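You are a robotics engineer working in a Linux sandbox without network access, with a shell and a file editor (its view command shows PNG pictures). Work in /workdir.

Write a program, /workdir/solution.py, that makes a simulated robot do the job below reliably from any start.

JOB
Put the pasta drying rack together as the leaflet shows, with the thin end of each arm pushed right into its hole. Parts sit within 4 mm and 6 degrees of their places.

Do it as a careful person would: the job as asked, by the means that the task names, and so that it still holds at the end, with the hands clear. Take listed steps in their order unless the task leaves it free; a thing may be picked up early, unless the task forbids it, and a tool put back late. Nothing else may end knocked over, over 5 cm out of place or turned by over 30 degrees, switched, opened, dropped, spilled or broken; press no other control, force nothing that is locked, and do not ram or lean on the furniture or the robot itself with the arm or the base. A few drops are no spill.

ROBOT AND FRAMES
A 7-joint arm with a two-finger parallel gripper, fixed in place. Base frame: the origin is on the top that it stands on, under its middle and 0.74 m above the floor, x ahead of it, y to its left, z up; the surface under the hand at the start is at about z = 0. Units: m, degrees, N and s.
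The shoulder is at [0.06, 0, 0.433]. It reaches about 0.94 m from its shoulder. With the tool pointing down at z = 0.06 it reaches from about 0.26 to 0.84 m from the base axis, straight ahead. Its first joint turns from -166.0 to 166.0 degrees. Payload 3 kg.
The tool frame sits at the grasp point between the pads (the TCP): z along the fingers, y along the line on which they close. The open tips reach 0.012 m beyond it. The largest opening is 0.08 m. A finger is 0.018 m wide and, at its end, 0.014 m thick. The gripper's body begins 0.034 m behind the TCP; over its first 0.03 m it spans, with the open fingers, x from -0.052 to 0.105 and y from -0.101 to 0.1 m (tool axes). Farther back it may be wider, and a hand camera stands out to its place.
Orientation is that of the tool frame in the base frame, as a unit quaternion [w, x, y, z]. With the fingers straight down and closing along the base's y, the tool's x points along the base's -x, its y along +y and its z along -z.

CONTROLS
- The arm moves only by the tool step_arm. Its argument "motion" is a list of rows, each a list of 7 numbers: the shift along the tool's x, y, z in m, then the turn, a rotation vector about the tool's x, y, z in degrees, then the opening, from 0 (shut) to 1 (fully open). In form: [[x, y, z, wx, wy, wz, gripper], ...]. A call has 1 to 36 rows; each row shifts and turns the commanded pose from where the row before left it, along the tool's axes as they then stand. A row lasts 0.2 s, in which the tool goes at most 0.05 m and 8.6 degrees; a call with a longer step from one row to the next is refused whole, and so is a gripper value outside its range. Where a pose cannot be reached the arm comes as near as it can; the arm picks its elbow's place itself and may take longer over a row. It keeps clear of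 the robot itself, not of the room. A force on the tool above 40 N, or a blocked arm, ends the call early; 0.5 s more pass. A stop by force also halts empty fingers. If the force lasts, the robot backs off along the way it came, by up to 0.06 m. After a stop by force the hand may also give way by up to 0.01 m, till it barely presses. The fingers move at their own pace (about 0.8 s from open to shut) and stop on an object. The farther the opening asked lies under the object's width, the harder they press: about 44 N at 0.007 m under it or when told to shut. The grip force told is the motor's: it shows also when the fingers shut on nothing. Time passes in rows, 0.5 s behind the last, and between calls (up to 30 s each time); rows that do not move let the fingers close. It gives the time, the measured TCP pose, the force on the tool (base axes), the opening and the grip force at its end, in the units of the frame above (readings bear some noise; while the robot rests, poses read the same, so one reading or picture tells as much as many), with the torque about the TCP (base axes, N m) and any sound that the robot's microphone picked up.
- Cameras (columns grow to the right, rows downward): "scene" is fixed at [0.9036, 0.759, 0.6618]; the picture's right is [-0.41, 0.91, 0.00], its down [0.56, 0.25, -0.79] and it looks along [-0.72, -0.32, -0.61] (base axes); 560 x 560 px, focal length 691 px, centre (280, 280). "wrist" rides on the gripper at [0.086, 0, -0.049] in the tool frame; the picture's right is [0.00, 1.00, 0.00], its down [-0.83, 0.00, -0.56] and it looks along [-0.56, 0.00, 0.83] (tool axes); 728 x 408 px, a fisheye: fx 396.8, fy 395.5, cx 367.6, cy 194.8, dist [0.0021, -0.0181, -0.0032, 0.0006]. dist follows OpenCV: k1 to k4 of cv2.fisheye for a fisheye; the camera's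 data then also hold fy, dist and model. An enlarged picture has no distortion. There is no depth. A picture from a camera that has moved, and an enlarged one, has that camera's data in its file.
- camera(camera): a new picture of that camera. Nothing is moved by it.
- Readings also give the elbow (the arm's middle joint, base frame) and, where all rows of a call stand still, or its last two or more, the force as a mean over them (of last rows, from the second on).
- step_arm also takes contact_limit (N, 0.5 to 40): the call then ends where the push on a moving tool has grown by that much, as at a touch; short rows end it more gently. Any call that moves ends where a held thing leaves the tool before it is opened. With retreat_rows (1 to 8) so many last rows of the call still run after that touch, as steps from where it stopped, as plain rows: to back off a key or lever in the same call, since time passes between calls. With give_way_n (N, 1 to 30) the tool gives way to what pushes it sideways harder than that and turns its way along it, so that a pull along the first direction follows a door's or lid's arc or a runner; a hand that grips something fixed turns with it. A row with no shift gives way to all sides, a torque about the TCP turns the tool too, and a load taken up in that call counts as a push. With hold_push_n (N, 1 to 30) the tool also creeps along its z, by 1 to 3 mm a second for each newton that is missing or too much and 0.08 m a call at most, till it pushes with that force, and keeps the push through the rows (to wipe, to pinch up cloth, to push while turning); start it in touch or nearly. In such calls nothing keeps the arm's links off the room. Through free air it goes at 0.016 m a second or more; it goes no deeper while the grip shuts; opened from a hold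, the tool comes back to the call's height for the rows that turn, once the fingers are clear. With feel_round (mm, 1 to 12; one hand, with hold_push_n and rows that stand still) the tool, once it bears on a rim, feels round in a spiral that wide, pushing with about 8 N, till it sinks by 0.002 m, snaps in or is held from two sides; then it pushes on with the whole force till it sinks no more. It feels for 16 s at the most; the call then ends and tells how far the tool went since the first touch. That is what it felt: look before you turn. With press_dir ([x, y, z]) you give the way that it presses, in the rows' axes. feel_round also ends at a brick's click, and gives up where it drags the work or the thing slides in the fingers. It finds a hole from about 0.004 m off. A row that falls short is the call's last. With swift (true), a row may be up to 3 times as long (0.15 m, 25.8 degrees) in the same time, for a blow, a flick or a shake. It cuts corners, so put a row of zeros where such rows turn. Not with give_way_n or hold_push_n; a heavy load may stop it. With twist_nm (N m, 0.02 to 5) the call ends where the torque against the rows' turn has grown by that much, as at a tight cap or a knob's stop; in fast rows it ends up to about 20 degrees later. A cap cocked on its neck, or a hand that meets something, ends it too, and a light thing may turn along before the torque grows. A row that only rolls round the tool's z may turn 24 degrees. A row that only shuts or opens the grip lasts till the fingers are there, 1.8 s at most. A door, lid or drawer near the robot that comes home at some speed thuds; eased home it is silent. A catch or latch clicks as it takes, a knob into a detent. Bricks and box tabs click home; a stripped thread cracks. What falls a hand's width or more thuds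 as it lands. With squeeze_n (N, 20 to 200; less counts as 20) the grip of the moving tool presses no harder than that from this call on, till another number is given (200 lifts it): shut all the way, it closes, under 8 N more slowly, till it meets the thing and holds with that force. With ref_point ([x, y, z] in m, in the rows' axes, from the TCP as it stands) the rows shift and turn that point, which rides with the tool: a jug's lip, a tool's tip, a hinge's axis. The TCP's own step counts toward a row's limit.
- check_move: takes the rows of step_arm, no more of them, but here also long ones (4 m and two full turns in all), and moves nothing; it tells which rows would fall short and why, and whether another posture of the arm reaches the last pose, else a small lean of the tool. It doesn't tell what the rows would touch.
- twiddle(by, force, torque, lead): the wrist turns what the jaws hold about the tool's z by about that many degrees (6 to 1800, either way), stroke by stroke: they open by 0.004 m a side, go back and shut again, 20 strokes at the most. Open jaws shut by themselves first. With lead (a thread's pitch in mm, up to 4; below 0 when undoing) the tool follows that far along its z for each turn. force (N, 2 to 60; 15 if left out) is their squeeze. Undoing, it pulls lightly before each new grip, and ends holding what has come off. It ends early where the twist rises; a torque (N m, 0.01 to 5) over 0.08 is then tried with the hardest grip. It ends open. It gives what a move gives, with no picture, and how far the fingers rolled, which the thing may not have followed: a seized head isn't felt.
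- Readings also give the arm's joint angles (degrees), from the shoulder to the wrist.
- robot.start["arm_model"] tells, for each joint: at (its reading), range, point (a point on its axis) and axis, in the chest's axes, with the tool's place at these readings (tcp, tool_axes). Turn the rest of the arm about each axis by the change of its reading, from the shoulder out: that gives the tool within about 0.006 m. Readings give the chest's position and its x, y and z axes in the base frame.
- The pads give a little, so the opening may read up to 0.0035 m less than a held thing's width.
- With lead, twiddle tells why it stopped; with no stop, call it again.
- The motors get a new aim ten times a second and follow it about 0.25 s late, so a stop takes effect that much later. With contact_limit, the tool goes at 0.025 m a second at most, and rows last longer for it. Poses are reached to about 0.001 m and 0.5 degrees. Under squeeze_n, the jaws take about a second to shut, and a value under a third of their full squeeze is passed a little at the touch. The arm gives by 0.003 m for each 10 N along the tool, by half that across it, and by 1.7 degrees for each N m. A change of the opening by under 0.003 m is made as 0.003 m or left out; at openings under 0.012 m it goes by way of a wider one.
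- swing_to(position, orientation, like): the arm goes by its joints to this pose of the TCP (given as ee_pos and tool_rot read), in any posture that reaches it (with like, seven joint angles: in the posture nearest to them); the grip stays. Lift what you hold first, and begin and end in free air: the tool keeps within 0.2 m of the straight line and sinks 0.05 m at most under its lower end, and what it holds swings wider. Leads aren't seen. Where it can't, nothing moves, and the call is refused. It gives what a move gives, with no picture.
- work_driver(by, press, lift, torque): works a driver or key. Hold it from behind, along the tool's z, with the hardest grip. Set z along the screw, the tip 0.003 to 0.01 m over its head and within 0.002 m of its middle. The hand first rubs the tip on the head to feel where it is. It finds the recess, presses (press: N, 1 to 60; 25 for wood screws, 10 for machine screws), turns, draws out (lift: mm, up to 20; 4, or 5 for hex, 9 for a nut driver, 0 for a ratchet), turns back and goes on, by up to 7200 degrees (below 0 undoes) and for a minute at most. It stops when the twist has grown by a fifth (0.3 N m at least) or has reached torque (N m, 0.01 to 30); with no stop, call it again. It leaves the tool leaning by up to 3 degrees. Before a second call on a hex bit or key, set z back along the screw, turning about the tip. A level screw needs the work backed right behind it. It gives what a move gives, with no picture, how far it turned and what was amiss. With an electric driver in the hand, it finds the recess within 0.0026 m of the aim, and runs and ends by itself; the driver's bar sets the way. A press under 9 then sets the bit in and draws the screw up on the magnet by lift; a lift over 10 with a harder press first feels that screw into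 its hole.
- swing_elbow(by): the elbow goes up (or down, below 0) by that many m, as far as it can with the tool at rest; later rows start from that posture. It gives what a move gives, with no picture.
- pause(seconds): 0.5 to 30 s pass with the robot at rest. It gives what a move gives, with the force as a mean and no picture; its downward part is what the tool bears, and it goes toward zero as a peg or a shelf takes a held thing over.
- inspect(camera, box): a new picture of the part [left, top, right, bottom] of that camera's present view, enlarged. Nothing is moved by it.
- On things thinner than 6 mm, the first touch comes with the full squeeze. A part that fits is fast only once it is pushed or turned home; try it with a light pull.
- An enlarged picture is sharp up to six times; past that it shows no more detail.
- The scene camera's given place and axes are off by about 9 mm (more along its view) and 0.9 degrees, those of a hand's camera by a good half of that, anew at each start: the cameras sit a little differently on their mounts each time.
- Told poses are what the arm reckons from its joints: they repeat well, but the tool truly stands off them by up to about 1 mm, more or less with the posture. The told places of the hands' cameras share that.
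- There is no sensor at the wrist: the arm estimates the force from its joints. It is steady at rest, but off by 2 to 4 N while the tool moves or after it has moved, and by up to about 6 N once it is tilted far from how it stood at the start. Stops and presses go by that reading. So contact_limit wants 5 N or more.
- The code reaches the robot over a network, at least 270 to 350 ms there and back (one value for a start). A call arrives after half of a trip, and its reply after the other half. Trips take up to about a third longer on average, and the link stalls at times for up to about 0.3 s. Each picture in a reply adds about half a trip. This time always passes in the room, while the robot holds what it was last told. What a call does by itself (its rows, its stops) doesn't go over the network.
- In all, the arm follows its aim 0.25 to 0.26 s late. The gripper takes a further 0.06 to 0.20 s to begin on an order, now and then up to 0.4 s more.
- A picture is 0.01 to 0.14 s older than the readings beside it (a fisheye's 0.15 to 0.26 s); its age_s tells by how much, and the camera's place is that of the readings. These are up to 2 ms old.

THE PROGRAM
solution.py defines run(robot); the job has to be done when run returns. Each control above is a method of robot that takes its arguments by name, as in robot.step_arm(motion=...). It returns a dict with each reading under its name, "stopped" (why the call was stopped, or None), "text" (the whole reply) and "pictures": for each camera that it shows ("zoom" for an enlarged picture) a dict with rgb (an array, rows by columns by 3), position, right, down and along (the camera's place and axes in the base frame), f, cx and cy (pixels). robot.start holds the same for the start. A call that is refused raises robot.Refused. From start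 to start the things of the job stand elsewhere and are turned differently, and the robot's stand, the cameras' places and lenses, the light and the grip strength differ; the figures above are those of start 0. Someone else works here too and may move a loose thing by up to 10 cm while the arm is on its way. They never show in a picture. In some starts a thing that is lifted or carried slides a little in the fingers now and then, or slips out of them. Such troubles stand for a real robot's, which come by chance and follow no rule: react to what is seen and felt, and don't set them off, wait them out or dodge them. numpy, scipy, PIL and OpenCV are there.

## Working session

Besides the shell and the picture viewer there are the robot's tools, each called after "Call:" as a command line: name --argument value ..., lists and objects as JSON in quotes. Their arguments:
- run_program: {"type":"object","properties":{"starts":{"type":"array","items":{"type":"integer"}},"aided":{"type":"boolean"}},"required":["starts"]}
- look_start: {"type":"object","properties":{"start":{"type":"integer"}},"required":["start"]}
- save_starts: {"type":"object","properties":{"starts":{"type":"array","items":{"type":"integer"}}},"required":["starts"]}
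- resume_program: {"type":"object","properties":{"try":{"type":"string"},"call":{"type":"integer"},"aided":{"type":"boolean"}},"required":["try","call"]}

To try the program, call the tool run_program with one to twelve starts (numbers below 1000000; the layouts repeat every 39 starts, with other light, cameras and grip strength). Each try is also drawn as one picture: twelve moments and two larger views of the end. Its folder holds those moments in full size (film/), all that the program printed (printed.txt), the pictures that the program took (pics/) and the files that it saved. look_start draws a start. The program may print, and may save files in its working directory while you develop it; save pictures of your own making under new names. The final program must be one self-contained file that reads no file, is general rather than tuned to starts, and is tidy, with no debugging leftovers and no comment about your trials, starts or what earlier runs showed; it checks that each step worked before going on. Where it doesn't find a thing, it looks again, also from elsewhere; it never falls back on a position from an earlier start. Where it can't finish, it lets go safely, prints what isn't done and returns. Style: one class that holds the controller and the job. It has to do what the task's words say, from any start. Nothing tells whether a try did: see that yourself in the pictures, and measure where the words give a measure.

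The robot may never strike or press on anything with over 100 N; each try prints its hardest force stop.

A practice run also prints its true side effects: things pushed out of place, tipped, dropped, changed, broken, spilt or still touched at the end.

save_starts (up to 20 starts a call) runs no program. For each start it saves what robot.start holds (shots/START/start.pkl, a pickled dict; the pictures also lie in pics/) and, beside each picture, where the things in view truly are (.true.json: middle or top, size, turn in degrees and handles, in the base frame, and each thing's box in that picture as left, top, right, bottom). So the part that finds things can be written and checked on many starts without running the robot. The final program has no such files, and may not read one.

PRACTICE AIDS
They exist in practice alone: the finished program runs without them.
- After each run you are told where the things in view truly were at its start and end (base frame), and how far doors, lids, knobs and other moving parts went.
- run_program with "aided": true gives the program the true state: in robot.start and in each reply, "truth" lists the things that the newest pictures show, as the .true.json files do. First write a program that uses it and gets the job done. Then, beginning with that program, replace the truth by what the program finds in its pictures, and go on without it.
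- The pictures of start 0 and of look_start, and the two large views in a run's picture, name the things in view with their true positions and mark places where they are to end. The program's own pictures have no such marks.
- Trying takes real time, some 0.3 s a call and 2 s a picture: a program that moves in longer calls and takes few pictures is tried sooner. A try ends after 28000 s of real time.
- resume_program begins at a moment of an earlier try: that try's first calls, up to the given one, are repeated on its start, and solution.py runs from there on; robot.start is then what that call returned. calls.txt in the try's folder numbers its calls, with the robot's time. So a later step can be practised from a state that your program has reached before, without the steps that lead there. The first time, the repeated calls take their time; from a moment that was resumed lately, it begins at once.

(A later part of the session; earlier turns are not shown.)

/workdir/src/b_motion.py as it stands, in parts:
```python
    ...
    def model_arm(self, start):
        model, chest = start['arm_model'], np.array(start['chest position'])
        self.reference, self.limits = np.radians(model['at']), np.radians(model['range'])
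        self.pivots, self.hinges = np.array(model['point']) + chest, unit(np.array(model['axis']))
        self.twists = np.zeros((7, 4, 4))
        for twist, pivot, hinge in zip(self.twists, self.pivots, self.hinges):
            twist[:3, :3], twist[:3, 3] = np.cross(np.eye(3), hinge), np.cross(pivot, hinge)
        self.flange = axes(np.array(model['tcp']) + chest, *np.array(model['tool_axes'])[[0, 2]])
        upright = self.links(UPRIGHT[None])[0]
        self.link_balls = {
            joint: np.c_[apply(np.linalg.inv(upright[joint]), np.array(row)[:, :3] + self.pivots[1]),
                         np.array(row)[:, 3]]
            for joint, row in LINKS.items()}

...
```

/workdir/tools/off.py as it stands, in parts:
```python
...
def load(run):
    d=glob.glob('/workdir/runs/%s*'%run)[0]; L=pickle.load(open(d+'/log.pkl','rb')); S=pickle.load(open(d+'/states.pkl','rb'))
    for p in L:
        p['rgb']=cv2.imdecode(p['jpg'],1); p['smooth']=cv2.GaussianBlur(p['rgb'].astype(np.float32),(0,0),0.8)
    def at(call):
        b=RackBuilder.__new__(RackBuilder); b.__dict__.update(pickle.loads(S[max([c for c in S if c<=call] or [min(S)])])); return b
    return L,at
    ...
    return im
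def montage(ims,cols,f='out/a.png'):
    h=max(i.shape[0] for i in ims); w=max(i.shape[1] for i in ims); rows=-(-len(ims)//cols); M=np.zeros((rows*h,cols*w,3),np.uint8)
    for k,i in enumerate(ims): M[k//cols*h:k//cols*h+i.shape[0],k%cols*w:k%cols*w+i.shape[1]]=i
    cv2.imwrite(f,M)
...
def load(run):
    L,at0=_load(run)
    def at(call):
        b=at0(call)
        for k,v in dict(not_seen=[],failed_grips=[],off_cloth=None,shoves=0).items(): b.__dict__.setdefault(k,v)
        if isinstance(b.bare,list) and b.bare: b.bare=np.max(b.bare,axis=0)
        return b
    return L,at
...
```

```bash
cd /workdir && ls runs/059_start215/pics | tail -8 && cat src/f_hands.py
```

```text
623_wrist.json
623_wrist.png
627_wrist.json
627_wrist.png
631_wrist.json
631_wrist.png
634_zoom.json
634_zoom.png

    # ---- Picking up and laying down ----

    @staticmethod
    def grips(kind, any_way=False):
        """Ways to take a part, as (tool's pose above it, tool's pose on it, cost) in the part's frame.

        The wrist camera faces the end that goes in. With any_way, an arm may be taken
        as it can only be laid elsewhere.
        """
        if kind == 'head':
            holds = [(turn(Z, 45 * k) @ shift(Z * (HEAD_HEIGHT - 0.016)) @ turn(X, 180), pitch, 0, abs(pitch) / 15)
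                     for k in range(8) for pitch in (0, 12, -12, 24, -24)]
        elif kind == 'post':
            holds = [(axes(-end * back * Z, end * Z, -X) @ turn(X, roll), pitch, short,
                      abs(roll) / 10 + abs(back - 0.021) * 30 + abs(pitch - 24) / 20 + short * 50)
                     for end, back, roll, pitch, short in itertools.product(
                         (1, -1), (0.021, 0.006, 0.036), (0, 4, -4, 8, -8), (24, 14), (0.003, 0.006))]
        elif any_way:
            holds = [(axes(-back * Z, end * Z, -X) @ turn(X, roll), pitch, shallow(pitch),
                      abs(roll) / 20 + abs(back - 0.085) * 10 + abs(pitch - 10) / 40)
                     for end, back, roll, pitch in itertools.product(
                         (1, -1), (0.085, 0.066, 0.106, 0.024, 0.156), (0, 12, -12, 24, -24), (10, -8, 28, 44, 60))]
        else:
            holds = [(axes(-back * Z, Z, -X) @ turn(X, roll), pitch, short,
                      abs(roll) / 25 + (0.066 - back) * 40 + abs(pitch - 18) / 30 + short * 100)
                     for back, roll, pitch in itertools.product((0.066, 0.045), (0, 10, -10, 20, -20), (18, 4, 30, -10))
                     for short in (0.003, 0.006, shallow(pitch))]
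        rise = 0.07 if kind == 'head' else 0.055
        return [(frame @ shift(-rise * Z) @ turn(Y, pitch) @ shift(-short * Z),
                 frame @ turn(Y, pitch) @ shift(-short * Z), cost) for frame, pitch, short, cost in holds]

    def move_part(self, kind, old, new):
        """Notes that a loose part lies at another place; None stands for the hand."""
        if kind == 'arm':
            self.loose_arms = [arm for arm in self.loose_arms if arm is not old] + [new] * (new is not None)
        elif new is None:
            del self.parts[kind]
        else:
            self.parts[kind] = new

    def look_closely(self, kind, place, in_hole):
        """Where a part lies that the hand hovers over. An arm may have rolled, or lie the other way round."""
        pictures, boxes, guesses = [self.picture()], self.others(place), [place]
        lying_arm = kind == 'arm' and not in_hole
        if lying_arm:
            guesses += [place @ shift(0, side * 0.005 * k, 0) for k in range(1, 6) for side in (1, -1)]
            guesses += self.guesses(kind, pictures[0], axes(middle_of(kind, place), place[:3, 2], Z))[::2]
        elif in_hole:
            guesses += [place @ swivel(yaw) for yaw in (2, -2, 4, -4)]
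        elif kind == 'post':
            guesses += [place @ shift(0, side * 0.005, 0) for side in (1, -1)]
        else:
            guesses += [shift(offset) @ place for offset in 0.005 * GRID[1:]]
        seen, support = self.fit_lying(kind, guesses, pictures, 0.004, boxes)
        if lying_arm and support > 0.4:
            ways = seen, seen @ shift(-ARM_LENGTH * Z) @ turn(X, 180)
            guesses = [way @ shift(0.005 * k * Z) for k in sorted(range(-5, 6), key=abs) for way in ways]
            seen, support = self.fit_lying(kind, guesses, pictures, 0.003, boxes)
        if support < 0.5:
            self.not_seen.append(middle_of(kind, place))
            raise RuntimeError(f"The {kind} isn't where it was.")
        self.move_part(kind, place, seen)
        return seen

    def take_hold(self, kind, place, grips, in_hole=False):
        """Grips a loose part, unless a close look shows that it lies otherwise. Returns whether it could get there."""
        def failures(tool):
            return sum(np.abs((tool - failed) * [1, 1, 1, 8]).max() < 0.1 for failed in self.failed_grips)

        costs = [cost + 4 * failures(place @ on) for _, on, cost in grips]
        for opening in (OPENINGS[kind], WIDTHS[kind] + 0.006):
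            number = self.go([[place @ above, place @ on] for above, on, _ in grips], costs,
                             opening=opening, travel=opening)
            if number is not None:
                break
        else:
            return False
        above, on, _ = grips[number]
        seen = self.look_closely(kind, place, in_hole)
        distance, angle = gap(seen @ on, place @ on)
        if distance > 0.005 or angle > 6:
            return True
        self.failed_grips.append(seen @ on)
        self.glide(seen @ above)
        self.touch(seen @ on)
        if gap(self.tool, seen @ on)[0] > 0.003:
            self.glide(seen @ above)
            raise RuntimeError(f'Something is in the way to the {kind}.')
        self.set_opening(0)
        if not -0.004 < self.width - WIDTHS[kind] < 0.002:
            self.set_opening(opening)
            self.glide(seen @ above)
            raise RuntimeError(f"The {kind} isn't between the fingers as it should be.")
        self.failed_grips.pop()
        self.move_part(kind, seen, None)
        self.held = kind, self.squared(kind, np.linalg.inv(self.tool) @ seen)
        self.source, self.way_out = self.tool @ self.held[1], seen @ above
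        self.misfits = self.shoves = 0
        return True

    def pick(self, kind, place, grips):
        """Goes to a loose part and picks it up. Returns whether it could get there."""
        reached = self.take_hold(kind, place, grips)
        if self.held:
            lifted = shift(0.008 * Z) @ self.aim
            self.run_rows([lifted] + between(lifted, self.way_out, 0.015, 4))
        return reached

    def pushes(self, kind, place):
        """Ways to push a part, as (the fingertips' poses, the part's pose afterwards).

        It is pushed from one side, or on one end and a little aside, which draws that end off what it lies along.
        """
        frame = axes(middle_of(kind, place), Z, place[:3, 0 if kind == 'head' else 2]) @ turn(Y, 90)
        ways = [(way, WIDTHS[kind] / 2, 0.04, 0) for way in (90, 270)]
        ways += [(way, LENGTHS[kind] / 2, far, side * veer) for way, side, (far, veer) in itertools.product(
            (0, 180), (1, -1), ((0.05, 0.028), (0.03, 0.022)))]
        for way, half, far, veer in ways:
            push, aside = frame @ turn(Z, way), 0.007 * np.sign(veer)
            tips = [(-0.025, 0, 0.055), (-0.025, 0, 0), (-0.012, 0, 0), (far / 2 - 0.012, veer / 2, 0),
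                    (far - 0.012, veer, 0), (far - 0.012, veer, 0.055)]
            motion = shift(far, veer / 2, 0) @ turn(Z, -np.degrees(veer / 2 / half))
            yield ([push @ shift(-half, aside, 0) @ shift(tip) for tip in tips],
                   push @ motion @ np.linalg.inv(push) @ place)

    def shove(self, kind, place):
        """Pushes a part with the shut fingertips to where it can be gripped. Returns whether there is a way."""
        self.move_part(kind, place, None)
        grips, load, options = self.grips(kind, any_way=True), np.array(LOADS[kind]), []
        for rank, (tips, after) in enumerate(self.pushes(kind, place)):
            free = self.room(apply(after, load[:, :3]).T[None], 0.002, self.obstacles()) > 0
            ways = self.choose([[after @ above, after @ on] for above, on, _ in grips] if free else [],
                               [cost for *_, cost in grips], WIDTHS[kind] + 0.006)
            for (*_, cost), yaw, pitch in itertools.product(ways[:1], range(0, 360, 90), (0, 25, -25, 45, 60)):
                hand = turn(Z, yaw) @ turn(X, 180) @ turn(Y, pitch) @ shift(-(shallow(pitch) + 0.0015) * Z)
                options.append((np.array(tips) @ hand, cost + (rank > 1) + abs(pitch) / 40 + self.random.random()))
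        number = self.go([stroke for stroke, _ in options], [cost for _, cost in options], opening=0, travel=0)
        self.move_part(kind, None, place)
        if number is None:
            return False
        _, start, near, _, end, _ = options[number][0]
        if self.touch(start):
            self.run_rows(between(start, near, 0.004, 1) + between(near, end, 0.004, 1) + [end], contact_limit=8)
        self.glide(shift(0.055 * Z) @ self.aim)
        self.stale, self.shoves = True, self.shoves + 1
        return True

    @staticmethod
    def squared(kind, grip):
        """A part's pose in the tool frame once the pads have centred it and turned it flat."""
        middle, along = grip[:3, 3] * [1, 0, 1], grip[:3, 2] * [1, 0, 1]
        if kind == 'head':
            return axes(middle, X, along)
        return axes(middle, -Z, along * np.sign(along[0]) if kind == 'post' else along)

    def measure_load(self, picture):
        """Notes how the held part now sits in the fingers. Returns whether that could be seen."""
        (kind, grip), hand = self.held, self.hand_in(picture)
        pivot = {'arm': (0.005, 0.0007, 0.003, 0.4, 5, 0), 'post': (0.003, 0.002, 0, 1, 3, 0.3),
                 'head': (0.003, 0.001, 0.002, 0.4, 3, 0.5)}[kind]
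        swings = [turn(Y, angle) for angle in sorted(range(-36, 37, 4), key=abs)]
        slides = [np.eye(4)] + [shift(size * way) for size in (0.004, -0.004, 0.009, -0.009) for way in (X, Z)]
        for slips in (slides[:1], swings + slides, slides, swings):
            seen, support = self.best_fit(kind, [hand @ slip @ grip for slip in slips], [dict(picture, load=None)],
                                          0.002, pivot)
            if support > 0.85:
                break
            grip = np.linalg.inv(hand) @ seen if len(slips) > 1 else grip
        if support < 0.55:
            return False
        for _ in range(3 if kind == 'arm' else 1):
            seen = self.fit([(kind, seen, pivot)], [dict(picture, load=None)], 0.0006)[0][0]
        self.held = picture['load'] = kind, np.linalg.inv(hand) @ seen
        return True

    def check_load(self, picture):
        if not self.measure_load(picture):
            raise RuntimeError(f"It isn't clear how the {self.held[0]} sits in the fingers.")

    def carrying(self, place):
        """The tool's pose that brings the held part to that place."""
        return place @ np.linalg.inv(self.held[1])

    def let_go(self, away):
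        """Opens the fingers and draws them back to that pose."""
        kind, self.held = self.held[0], None
        self.set_opening(OPENINGS[kind])
        self.glide(away, 0.015)

    def free_spots(self):
        """Places on the bare table from which an arm can go into the rack however full that is, with their costs.

        A place costs more the more of the others it takes up.
        """
        def line(arm):
            return apply(np.linalg.inv(self.board) @ arm, np.linspace(0 * Z, -ARM_LENGTH * Z, 9))[:, :2]

        def crowds(arm, lines):
            return cdist(np.reshape(lines, (-1, 2)), line(arm)).reshape(-1, 9 * 9).min(1) < 0.044

        bare = cv2.erode(self.bare, np.ones((5, 5))) > 0.5
        taken, spots = [line(arm) for arm in self.loose_arms], []
        for x, y, way in itertools.product(np.arange(-8, 9) * 0.045, np.arange(4) * 0.045 - 0.34, range(0, 360, 45)):
            spot = self.board @ shift(x, y, ARM_RADIUS) @ turn(Z, way) @ axes(X * ARM_LENGTH / 2, Z, X)
            column, row = np.round(line(spot) / 0.01 + 50).astype(int).T
            if row.min() > 13 and bare[row, column].all() and not crowds(spot, taken).any():
                spots.append(spot)
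        grips = [grip for grip in self.grips('arm') if grip[1][1, 1] ** 2 > 0.999 and grip[1][0, 3] > 0.007][:4]
        hole_costs = np.array(list(self.hole_costs(grips).values()))
        usable = []
        for spot, (numbers, costs, barred) in zip(spots, self.ways_to_take(spots, grips)):
            costs = (costs + hole_costs[:, numbers])[:, ~barred.any(1)].min(1, initial=RELAY_COST)
            if costs.min() < RELAY_COST:
                usable.append((spot, costs.mean()))
        usable = sorted(usable, key=lambda option: option[1])[:40]
        lines = [line(spot) for spot, _ in usable]
        return [(spot, cost + 6 * crowds(spot, lines).mean()) for spot, cost in usable]

    def set_aside(self):
        """Lays the held part down: an arm on the bare table, anything else where it came from."""
        kind = self.held[0]
        spots = self.free_spots() if kind not in ('post', 'head') and 'head' in self.fixed else []
        options = [(spot @ turn(Z, roll), cost + abs(roll) / 12) for spot, cost in spots for roll in (0, 12, -12)]
        options.append((self.source, 2 * RELAY_COST))
        strokes = [[shift(rise * Z) @ self.carrying(spot) for rise in (0.05, 0.008)] for spot, _ in options]
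        number = None if kind == 'hanging arm' else self.go(
            strokes, [cost for _, cost in options], opening=OPENINGS[kind], least=-0.001)
        if number is None:
            self.shed(spots)
            return
        self.measure_load(self.picture())
        spot = options[number][0]
        self.glide(shift(0.02 * Z) @ self.carrying(spot))
        self.touch(shift(-0.001 * Z) @ self.carrying(spot))
        self.glide(shift((0.0015 + 0.008 * abs(self.aim[2, 1])) * Z) @ self.aim)
        self.let_go(shift(0.05 * Z) @ self.carrying(spot))
        level = (spot[:3, 0], Z) if kind == 'head' else (Z, spot[:3, 2])
        self.move_part(kind, None, axes(spot[:3, 3], *level))

    def shed(self, spots):
        """Lowers an arm aslant, however it hangs in the fingers, till the table has turned it flat, and lets go."""
        high, low, flat = (axes(height * X - 0.02 * Z, Z, -X) @ turn(Y, pitch)
                           for height, pitch in ((0.19, -35), (0.06, -35), (0.012, 5)))
        way = [high] + between(high, low, 0.0047, 2) + between(low, flat, 0.005, 2)
        number = self.go([spot @ way[::4] for spot, _ in spots], [cost for _, cost in spots], opening=OPENINGS['arm'])
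        if number is None:
            raise RuntimeError(f'There is no room to lay the {self.held[0]} down.')
        spot = spots[number][0]
        self.run_rows(spot @ way, contact_limit=10)
        self.let_go(spot @ (low if self.aim[2, 3] < 0.06 else high))
        self.stale = True
```

View /workdir/runs/059_start215/film.png

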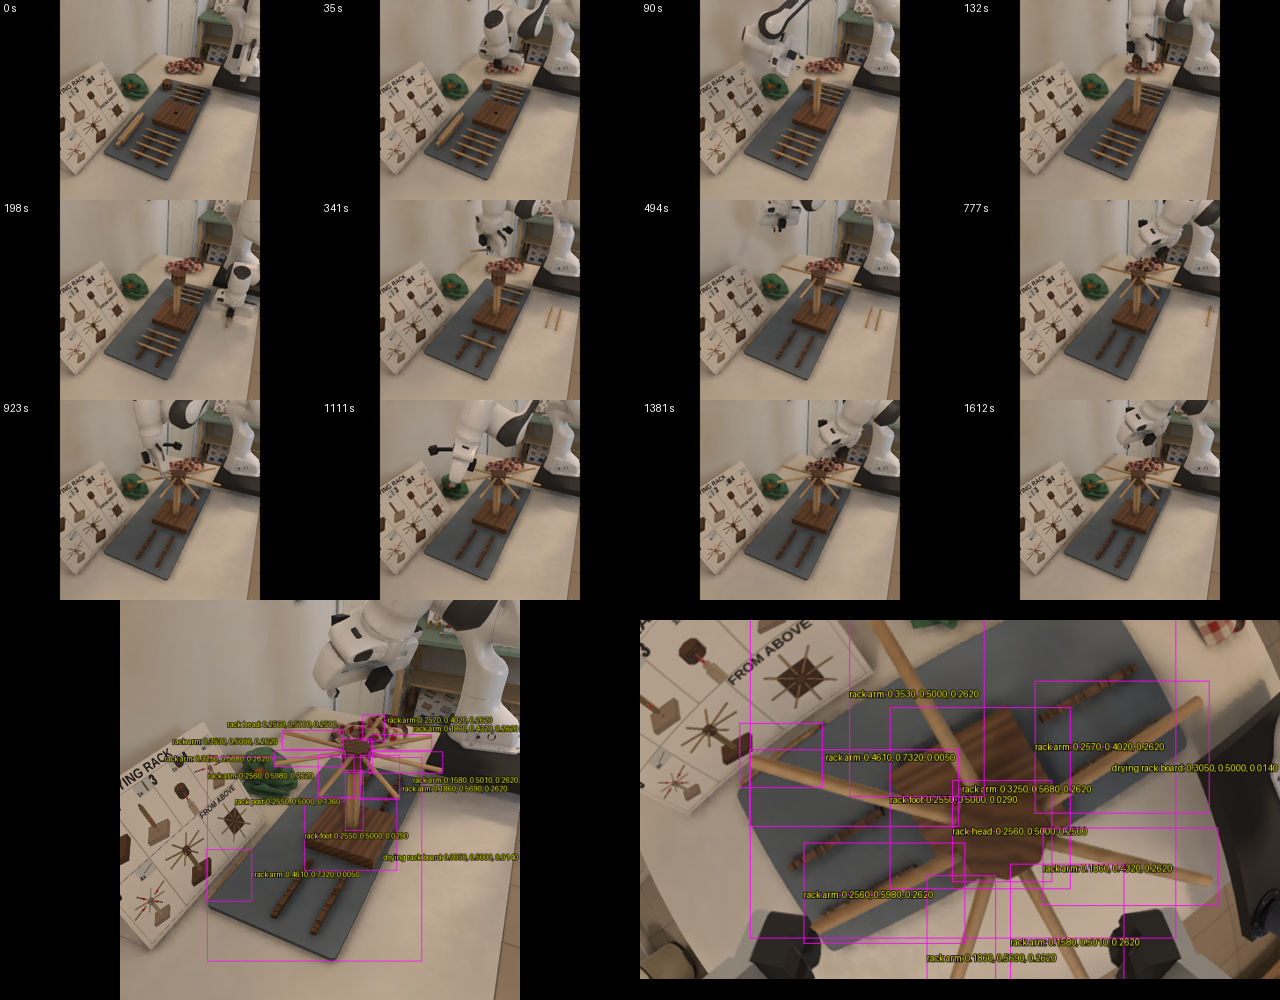

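```bash
cd /workdir && head -5 runs/059_start215/calls.txt | cut -c1-300; awk '{print}' runs/059_start215/calls.txt | sed -n '285,335p' | cut -c1-260; ls runs/059_start215/pics | grep png | tr '\n' ' '
```

```text
1 0.2 s camera
2 4.0 s step_arm
3 6.8 s swing_to
4 8.0 s pause
5 8.3 s camera
285 704.9 s pause
286 705.2 s camera
287 707.5 s swing_to
288 709.2 s swing_to
289 710.5 s pause
290 710.8 s inspect
291 735.2 s step_arm
292 737.4 s swing_to
293 739.3 s swing_to
294 740.6 s pause
295 740.9 s camera
296 743.4 s step_arm
297 748.2 s step_arm
298 749.8 s step_arm
299 751.4 s step_arm
300 753.2 s step_arm
301 755.3 s swing_to
302 757.9 s swing_to
303 759.1 s pause
304 759.4 s camera
305 763.0 s swing_to
306 764.2 s swing_to
307 765.4 s pause
308 765.7 s camera
309 768.5 s swing_to
310 772.1 s swing_to
311 773.4 s pause
312 773.7 s camera
313 777.0 s swing_to
314 778.2 s pause
315 778.5 s inspect
316 807.7 s step_arm
317 810.3 s swing_to
318 811.9 s swing_to
319 813.8 s swing_to
320 815.1 s pause
321 815.4 s camera
322 827.2 s swing_to
323 828.5 s pause
324 828.8 s camera
325 831.5 s step_arm
326 836.2 s step_arm
327 837.7 s step_arm
328 839.5 s step_arm
329 843.2 s swing_to
330 844.5 s pause
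331 844.8 s camera
332 846.4 s step_arm
333 849.4 s step_arm
334 850.6 s step_arm
335 852.0 s step_arm
000_scene.png 000_wrist.png 001_scene.png 006_wrist.png 012_wrist.png 017_wrist.png 024_wrist.png 034_wrist.png 040_zoom.png 056_zoom.png 063_wrist.png 073_wrist.png 081_wrist.png 092_zoom.png 097_wrist.png 107_wrist.png 118_wrist.png 127_wrist.png 140_wrist.png 150_wrist.png 154_wrist.png 158_wrist.png 162_zoom.png 168_wrist.png 177_zoom.png 180_zoom.png 182_zoom.png 187_zoom.png 192_wrist.png 200_zoom.png 204_zoom.png 206_zoom.png 210_zoom.png 216_wrist.png 226_zoom.png 229_zoom.png 231_zoom.png 235_zoom.png 241_wrist.png 250_zoom.png 254_zoom.png 256_zoom.png 260_zoom.png 263_zoom.png 268_wrist.png 277_zoom.png 281_zoom.png 283_zoom.png 287_zoom.png 293_wrist.png 302_zoom.png 305_zoom.png 308_zoom.png 312_zoom.png 317_wrist.png 322_wrist.png 327_wrist.png 331_wrist.png 335_zoom.png 341_wrist.png 350_wrist.png 354_wrist.png 358_wrist.png 362_zoom.png 368_wrist.png 372_wrist.png 379_wrist.png 389_wrist.png 397_zoom.png 400_zoom.png 402_zoom.png 406_zoom.png 411_wrist.png 415_wrist.png 419_wrist.png 422_zoom.png 426_wrist.png 430_wrist.png 435_wrist.png 438_zoom.png 441_wrist.png 445_wrist.png 450_wrist.png 454_wrist.png 458_wrist.png 463_wrist.png 467_wrist.png 471_wrist.png 475_wrist.png 478_zoom.png 483_wrist.png 487_wrist.png 491_wrist.png 494_zoom.png 498_wrist.png 502_wrist.png 506_wrist.png 510_zoom.png 514_wrist.png 518_wrist.png 522_wrist.png 525_zoom.png 529_wrist.png 533_wrist.png 538_wrist.png 541_zoom.png 545_wrist.png 549_wrist.png 553_wrist.png 556_zoom.png 561_wrist.png 565_wrist.png 569_wrist.png 572_zoom.png 576_wrist.png 580_wrist.png 584_wrist.png 587_zoom.png 592_wrist.png 596_wrist.png 600_wrist.png 603_zoom.png 607_wrist.png 611_wrist.png 615_wrist.png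 618_zoom.png 623_wrist.png 627_wrist.png 631_wrist.png 634_zoom.png 
```

```bash
cd /workdir && for f in runs/0[34]*/printed.txt runs/059*/printed.txt; do s=$(grep -c slipped $f); n=$(grep -c 'Not done' $f); if [ $s -gt 0 -o $n -gt 0 ]; then echo "$f slips $s fail $n"; fi; done | sed 's/runs\///; s/\/printed.txt//' | column -c 200; ls -d runs/0[34]* runs/059* | cut -c6-8 | sort | uniq -c | tr '\n' ' '
```

```text
      1 030      12 031       1 032       6 033      12 034       1 035       1 036       1 037      12 038      12 039       1 040       1 041       1 042       4 043       1 044       2 045      12 046      12 047      12 048      12 059 bash: column: command not found
```

```bash
cd /workdir && for f in runs/0[34]*/printed.txt runs/059*/printed.txt; do s=$(grep -c slipped $f); n=$(grep -c 'Not done' $f); if [ $s -gt 0 -o $n -gt 0 ]; then echo -n "$f s$s f$n; "; fi; done | sed 's/runs\///g; s/\/printed.txt//g'; echo; python - <<'EOF'
import cv2,numpy as np,json
d='runs/059_start215/pics/'
fs=['317_wrist','341_wrist','368_wrist','372_wrist','379_wrist','389_wrist','397_zoom','411_wrist','415_wrist']
ims=[]
for f in fs:
    i=cv2.imread(d+f+'.png'); i=cv2.resize(i,None,fx=300/i.shape[0],fy=300/i.shape[0]); i=np.pad(i,((0,0),(0,536-i.shape[1]),(0,0))); cv2.putText(i,f,(5,20),0,0.6,(0,255,255),2); ims.append(i)
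    print(f,np.round(json.load(open(d+f+'.json'))['position'],2))
cv2.imwrite('out/a.png',np.vstack([np.hstack(ims[k:k+3]) for k in (0,3,6)]))
EOF
sed -n '336,385p' runs/059_start215/calls.txt | awk '{printf "%s:%s ",$1,$4}'
```

```text
031_start57 s1 f0; 031_start61 s1 f0; 031_start62 s1 f0; 031_start67 s1 f0; 033_start69 s6 f1; 033_start70 s4 f1; 033_start71 s1 f1; 033_start72 s6 f0; 033_start74 s6 f1; 033_start75 s2 f1; 034_start77 s2 f0; 034_start84 s1 f0; 034_start85 s1 f1; 035_start85 s1 f1; 038_start88 s1 f0; 038_start96 s0 f1; 039_start101 s2 f0; 039_start104 s3 f0; 039_start108 s0 f1; 039_start96 s1 f1; 039_start98 s1 f0; 043_start13 s3 f0; 043_start22 s2 f1; 043_start9 s1 f0; 046_start114 s1 f0; 047_start123 s2 f0; 047_start128 s1 f0; 047_start130 s1 f0; 048_start206 s2 f0; 048_start207 s0 f1; 048_start210 s1 f0; 059_start215 s2 f1; 059_start218 s3 f0; 
317_wrist [-0.03  0.28  0.14]
341_wrist [-0.07  0.27  0.15]
368_wrist [-0.08  0.41  0.12]
372_wrist [-0.08  0.4   0.11]
379_wrist [0.01 0.46 0.1 ]
389_wrist [0.01 0.28 0.14]
397_zoom [0.24 0.49 0.37]
411_wrist [0.3  0.5  0.48]
415_wrist [0.26 0.58 0.34]
336:step_arm 337:swing_to 338:swing_to 339:pause 340:camera 341:step_arm 342:step_arm 343:step_arm 344:step_arm 345:swing_to 346:swing_to 347:pause 348:inspect 349:step_arm 350:step_arm 351:inspect 352:step_arm 353:inspect 354:step_arm 355:step_arm 356:step_arm 357:inspect 358:step_arm 359:swing_to 360:pause 361:camera 362:swing_to 363:swing_to 364:pause 365:camera 366:swing_to 367:swing_to 368:pause 369:camera 370:swing_to 371:pause 372:inspect 373:step_arm 374:swing_to 375:pause 376:camera 377:swing_to 378:swing_to 379:pause 380:camera 381:swing_to 382:swing_to 383:pause 384:camera 385:swing_to 
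```

View /workdir/out/a.png

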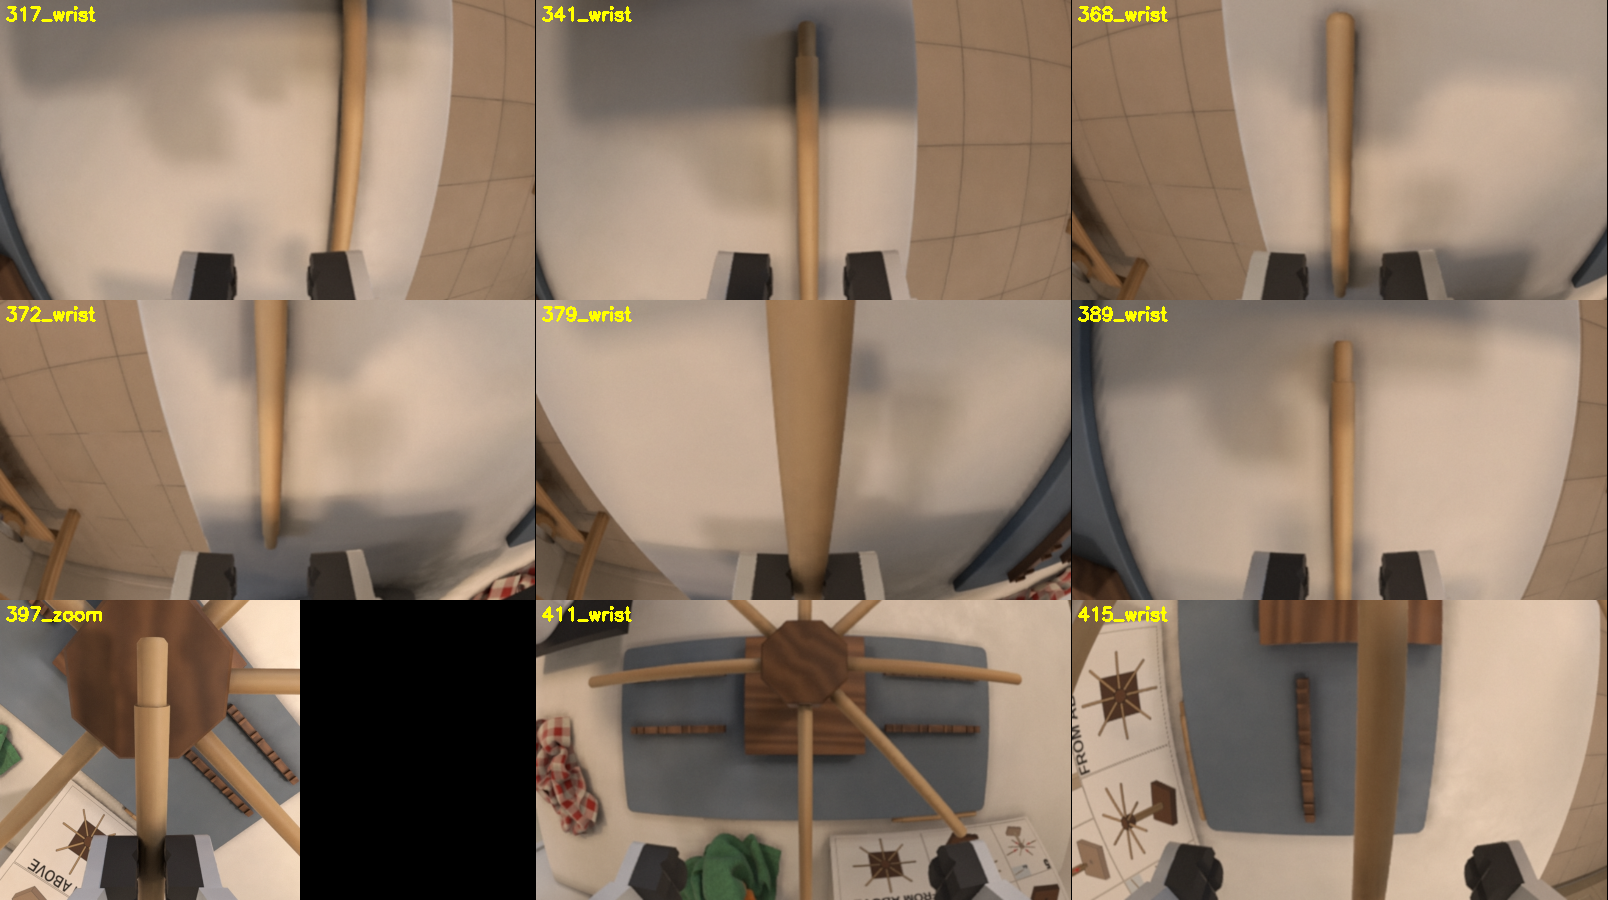

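```bash
cd /workdir && cat bak/src_059/*.py | cmp - solution.py && echo unchanged
```

```text
unchanged
```

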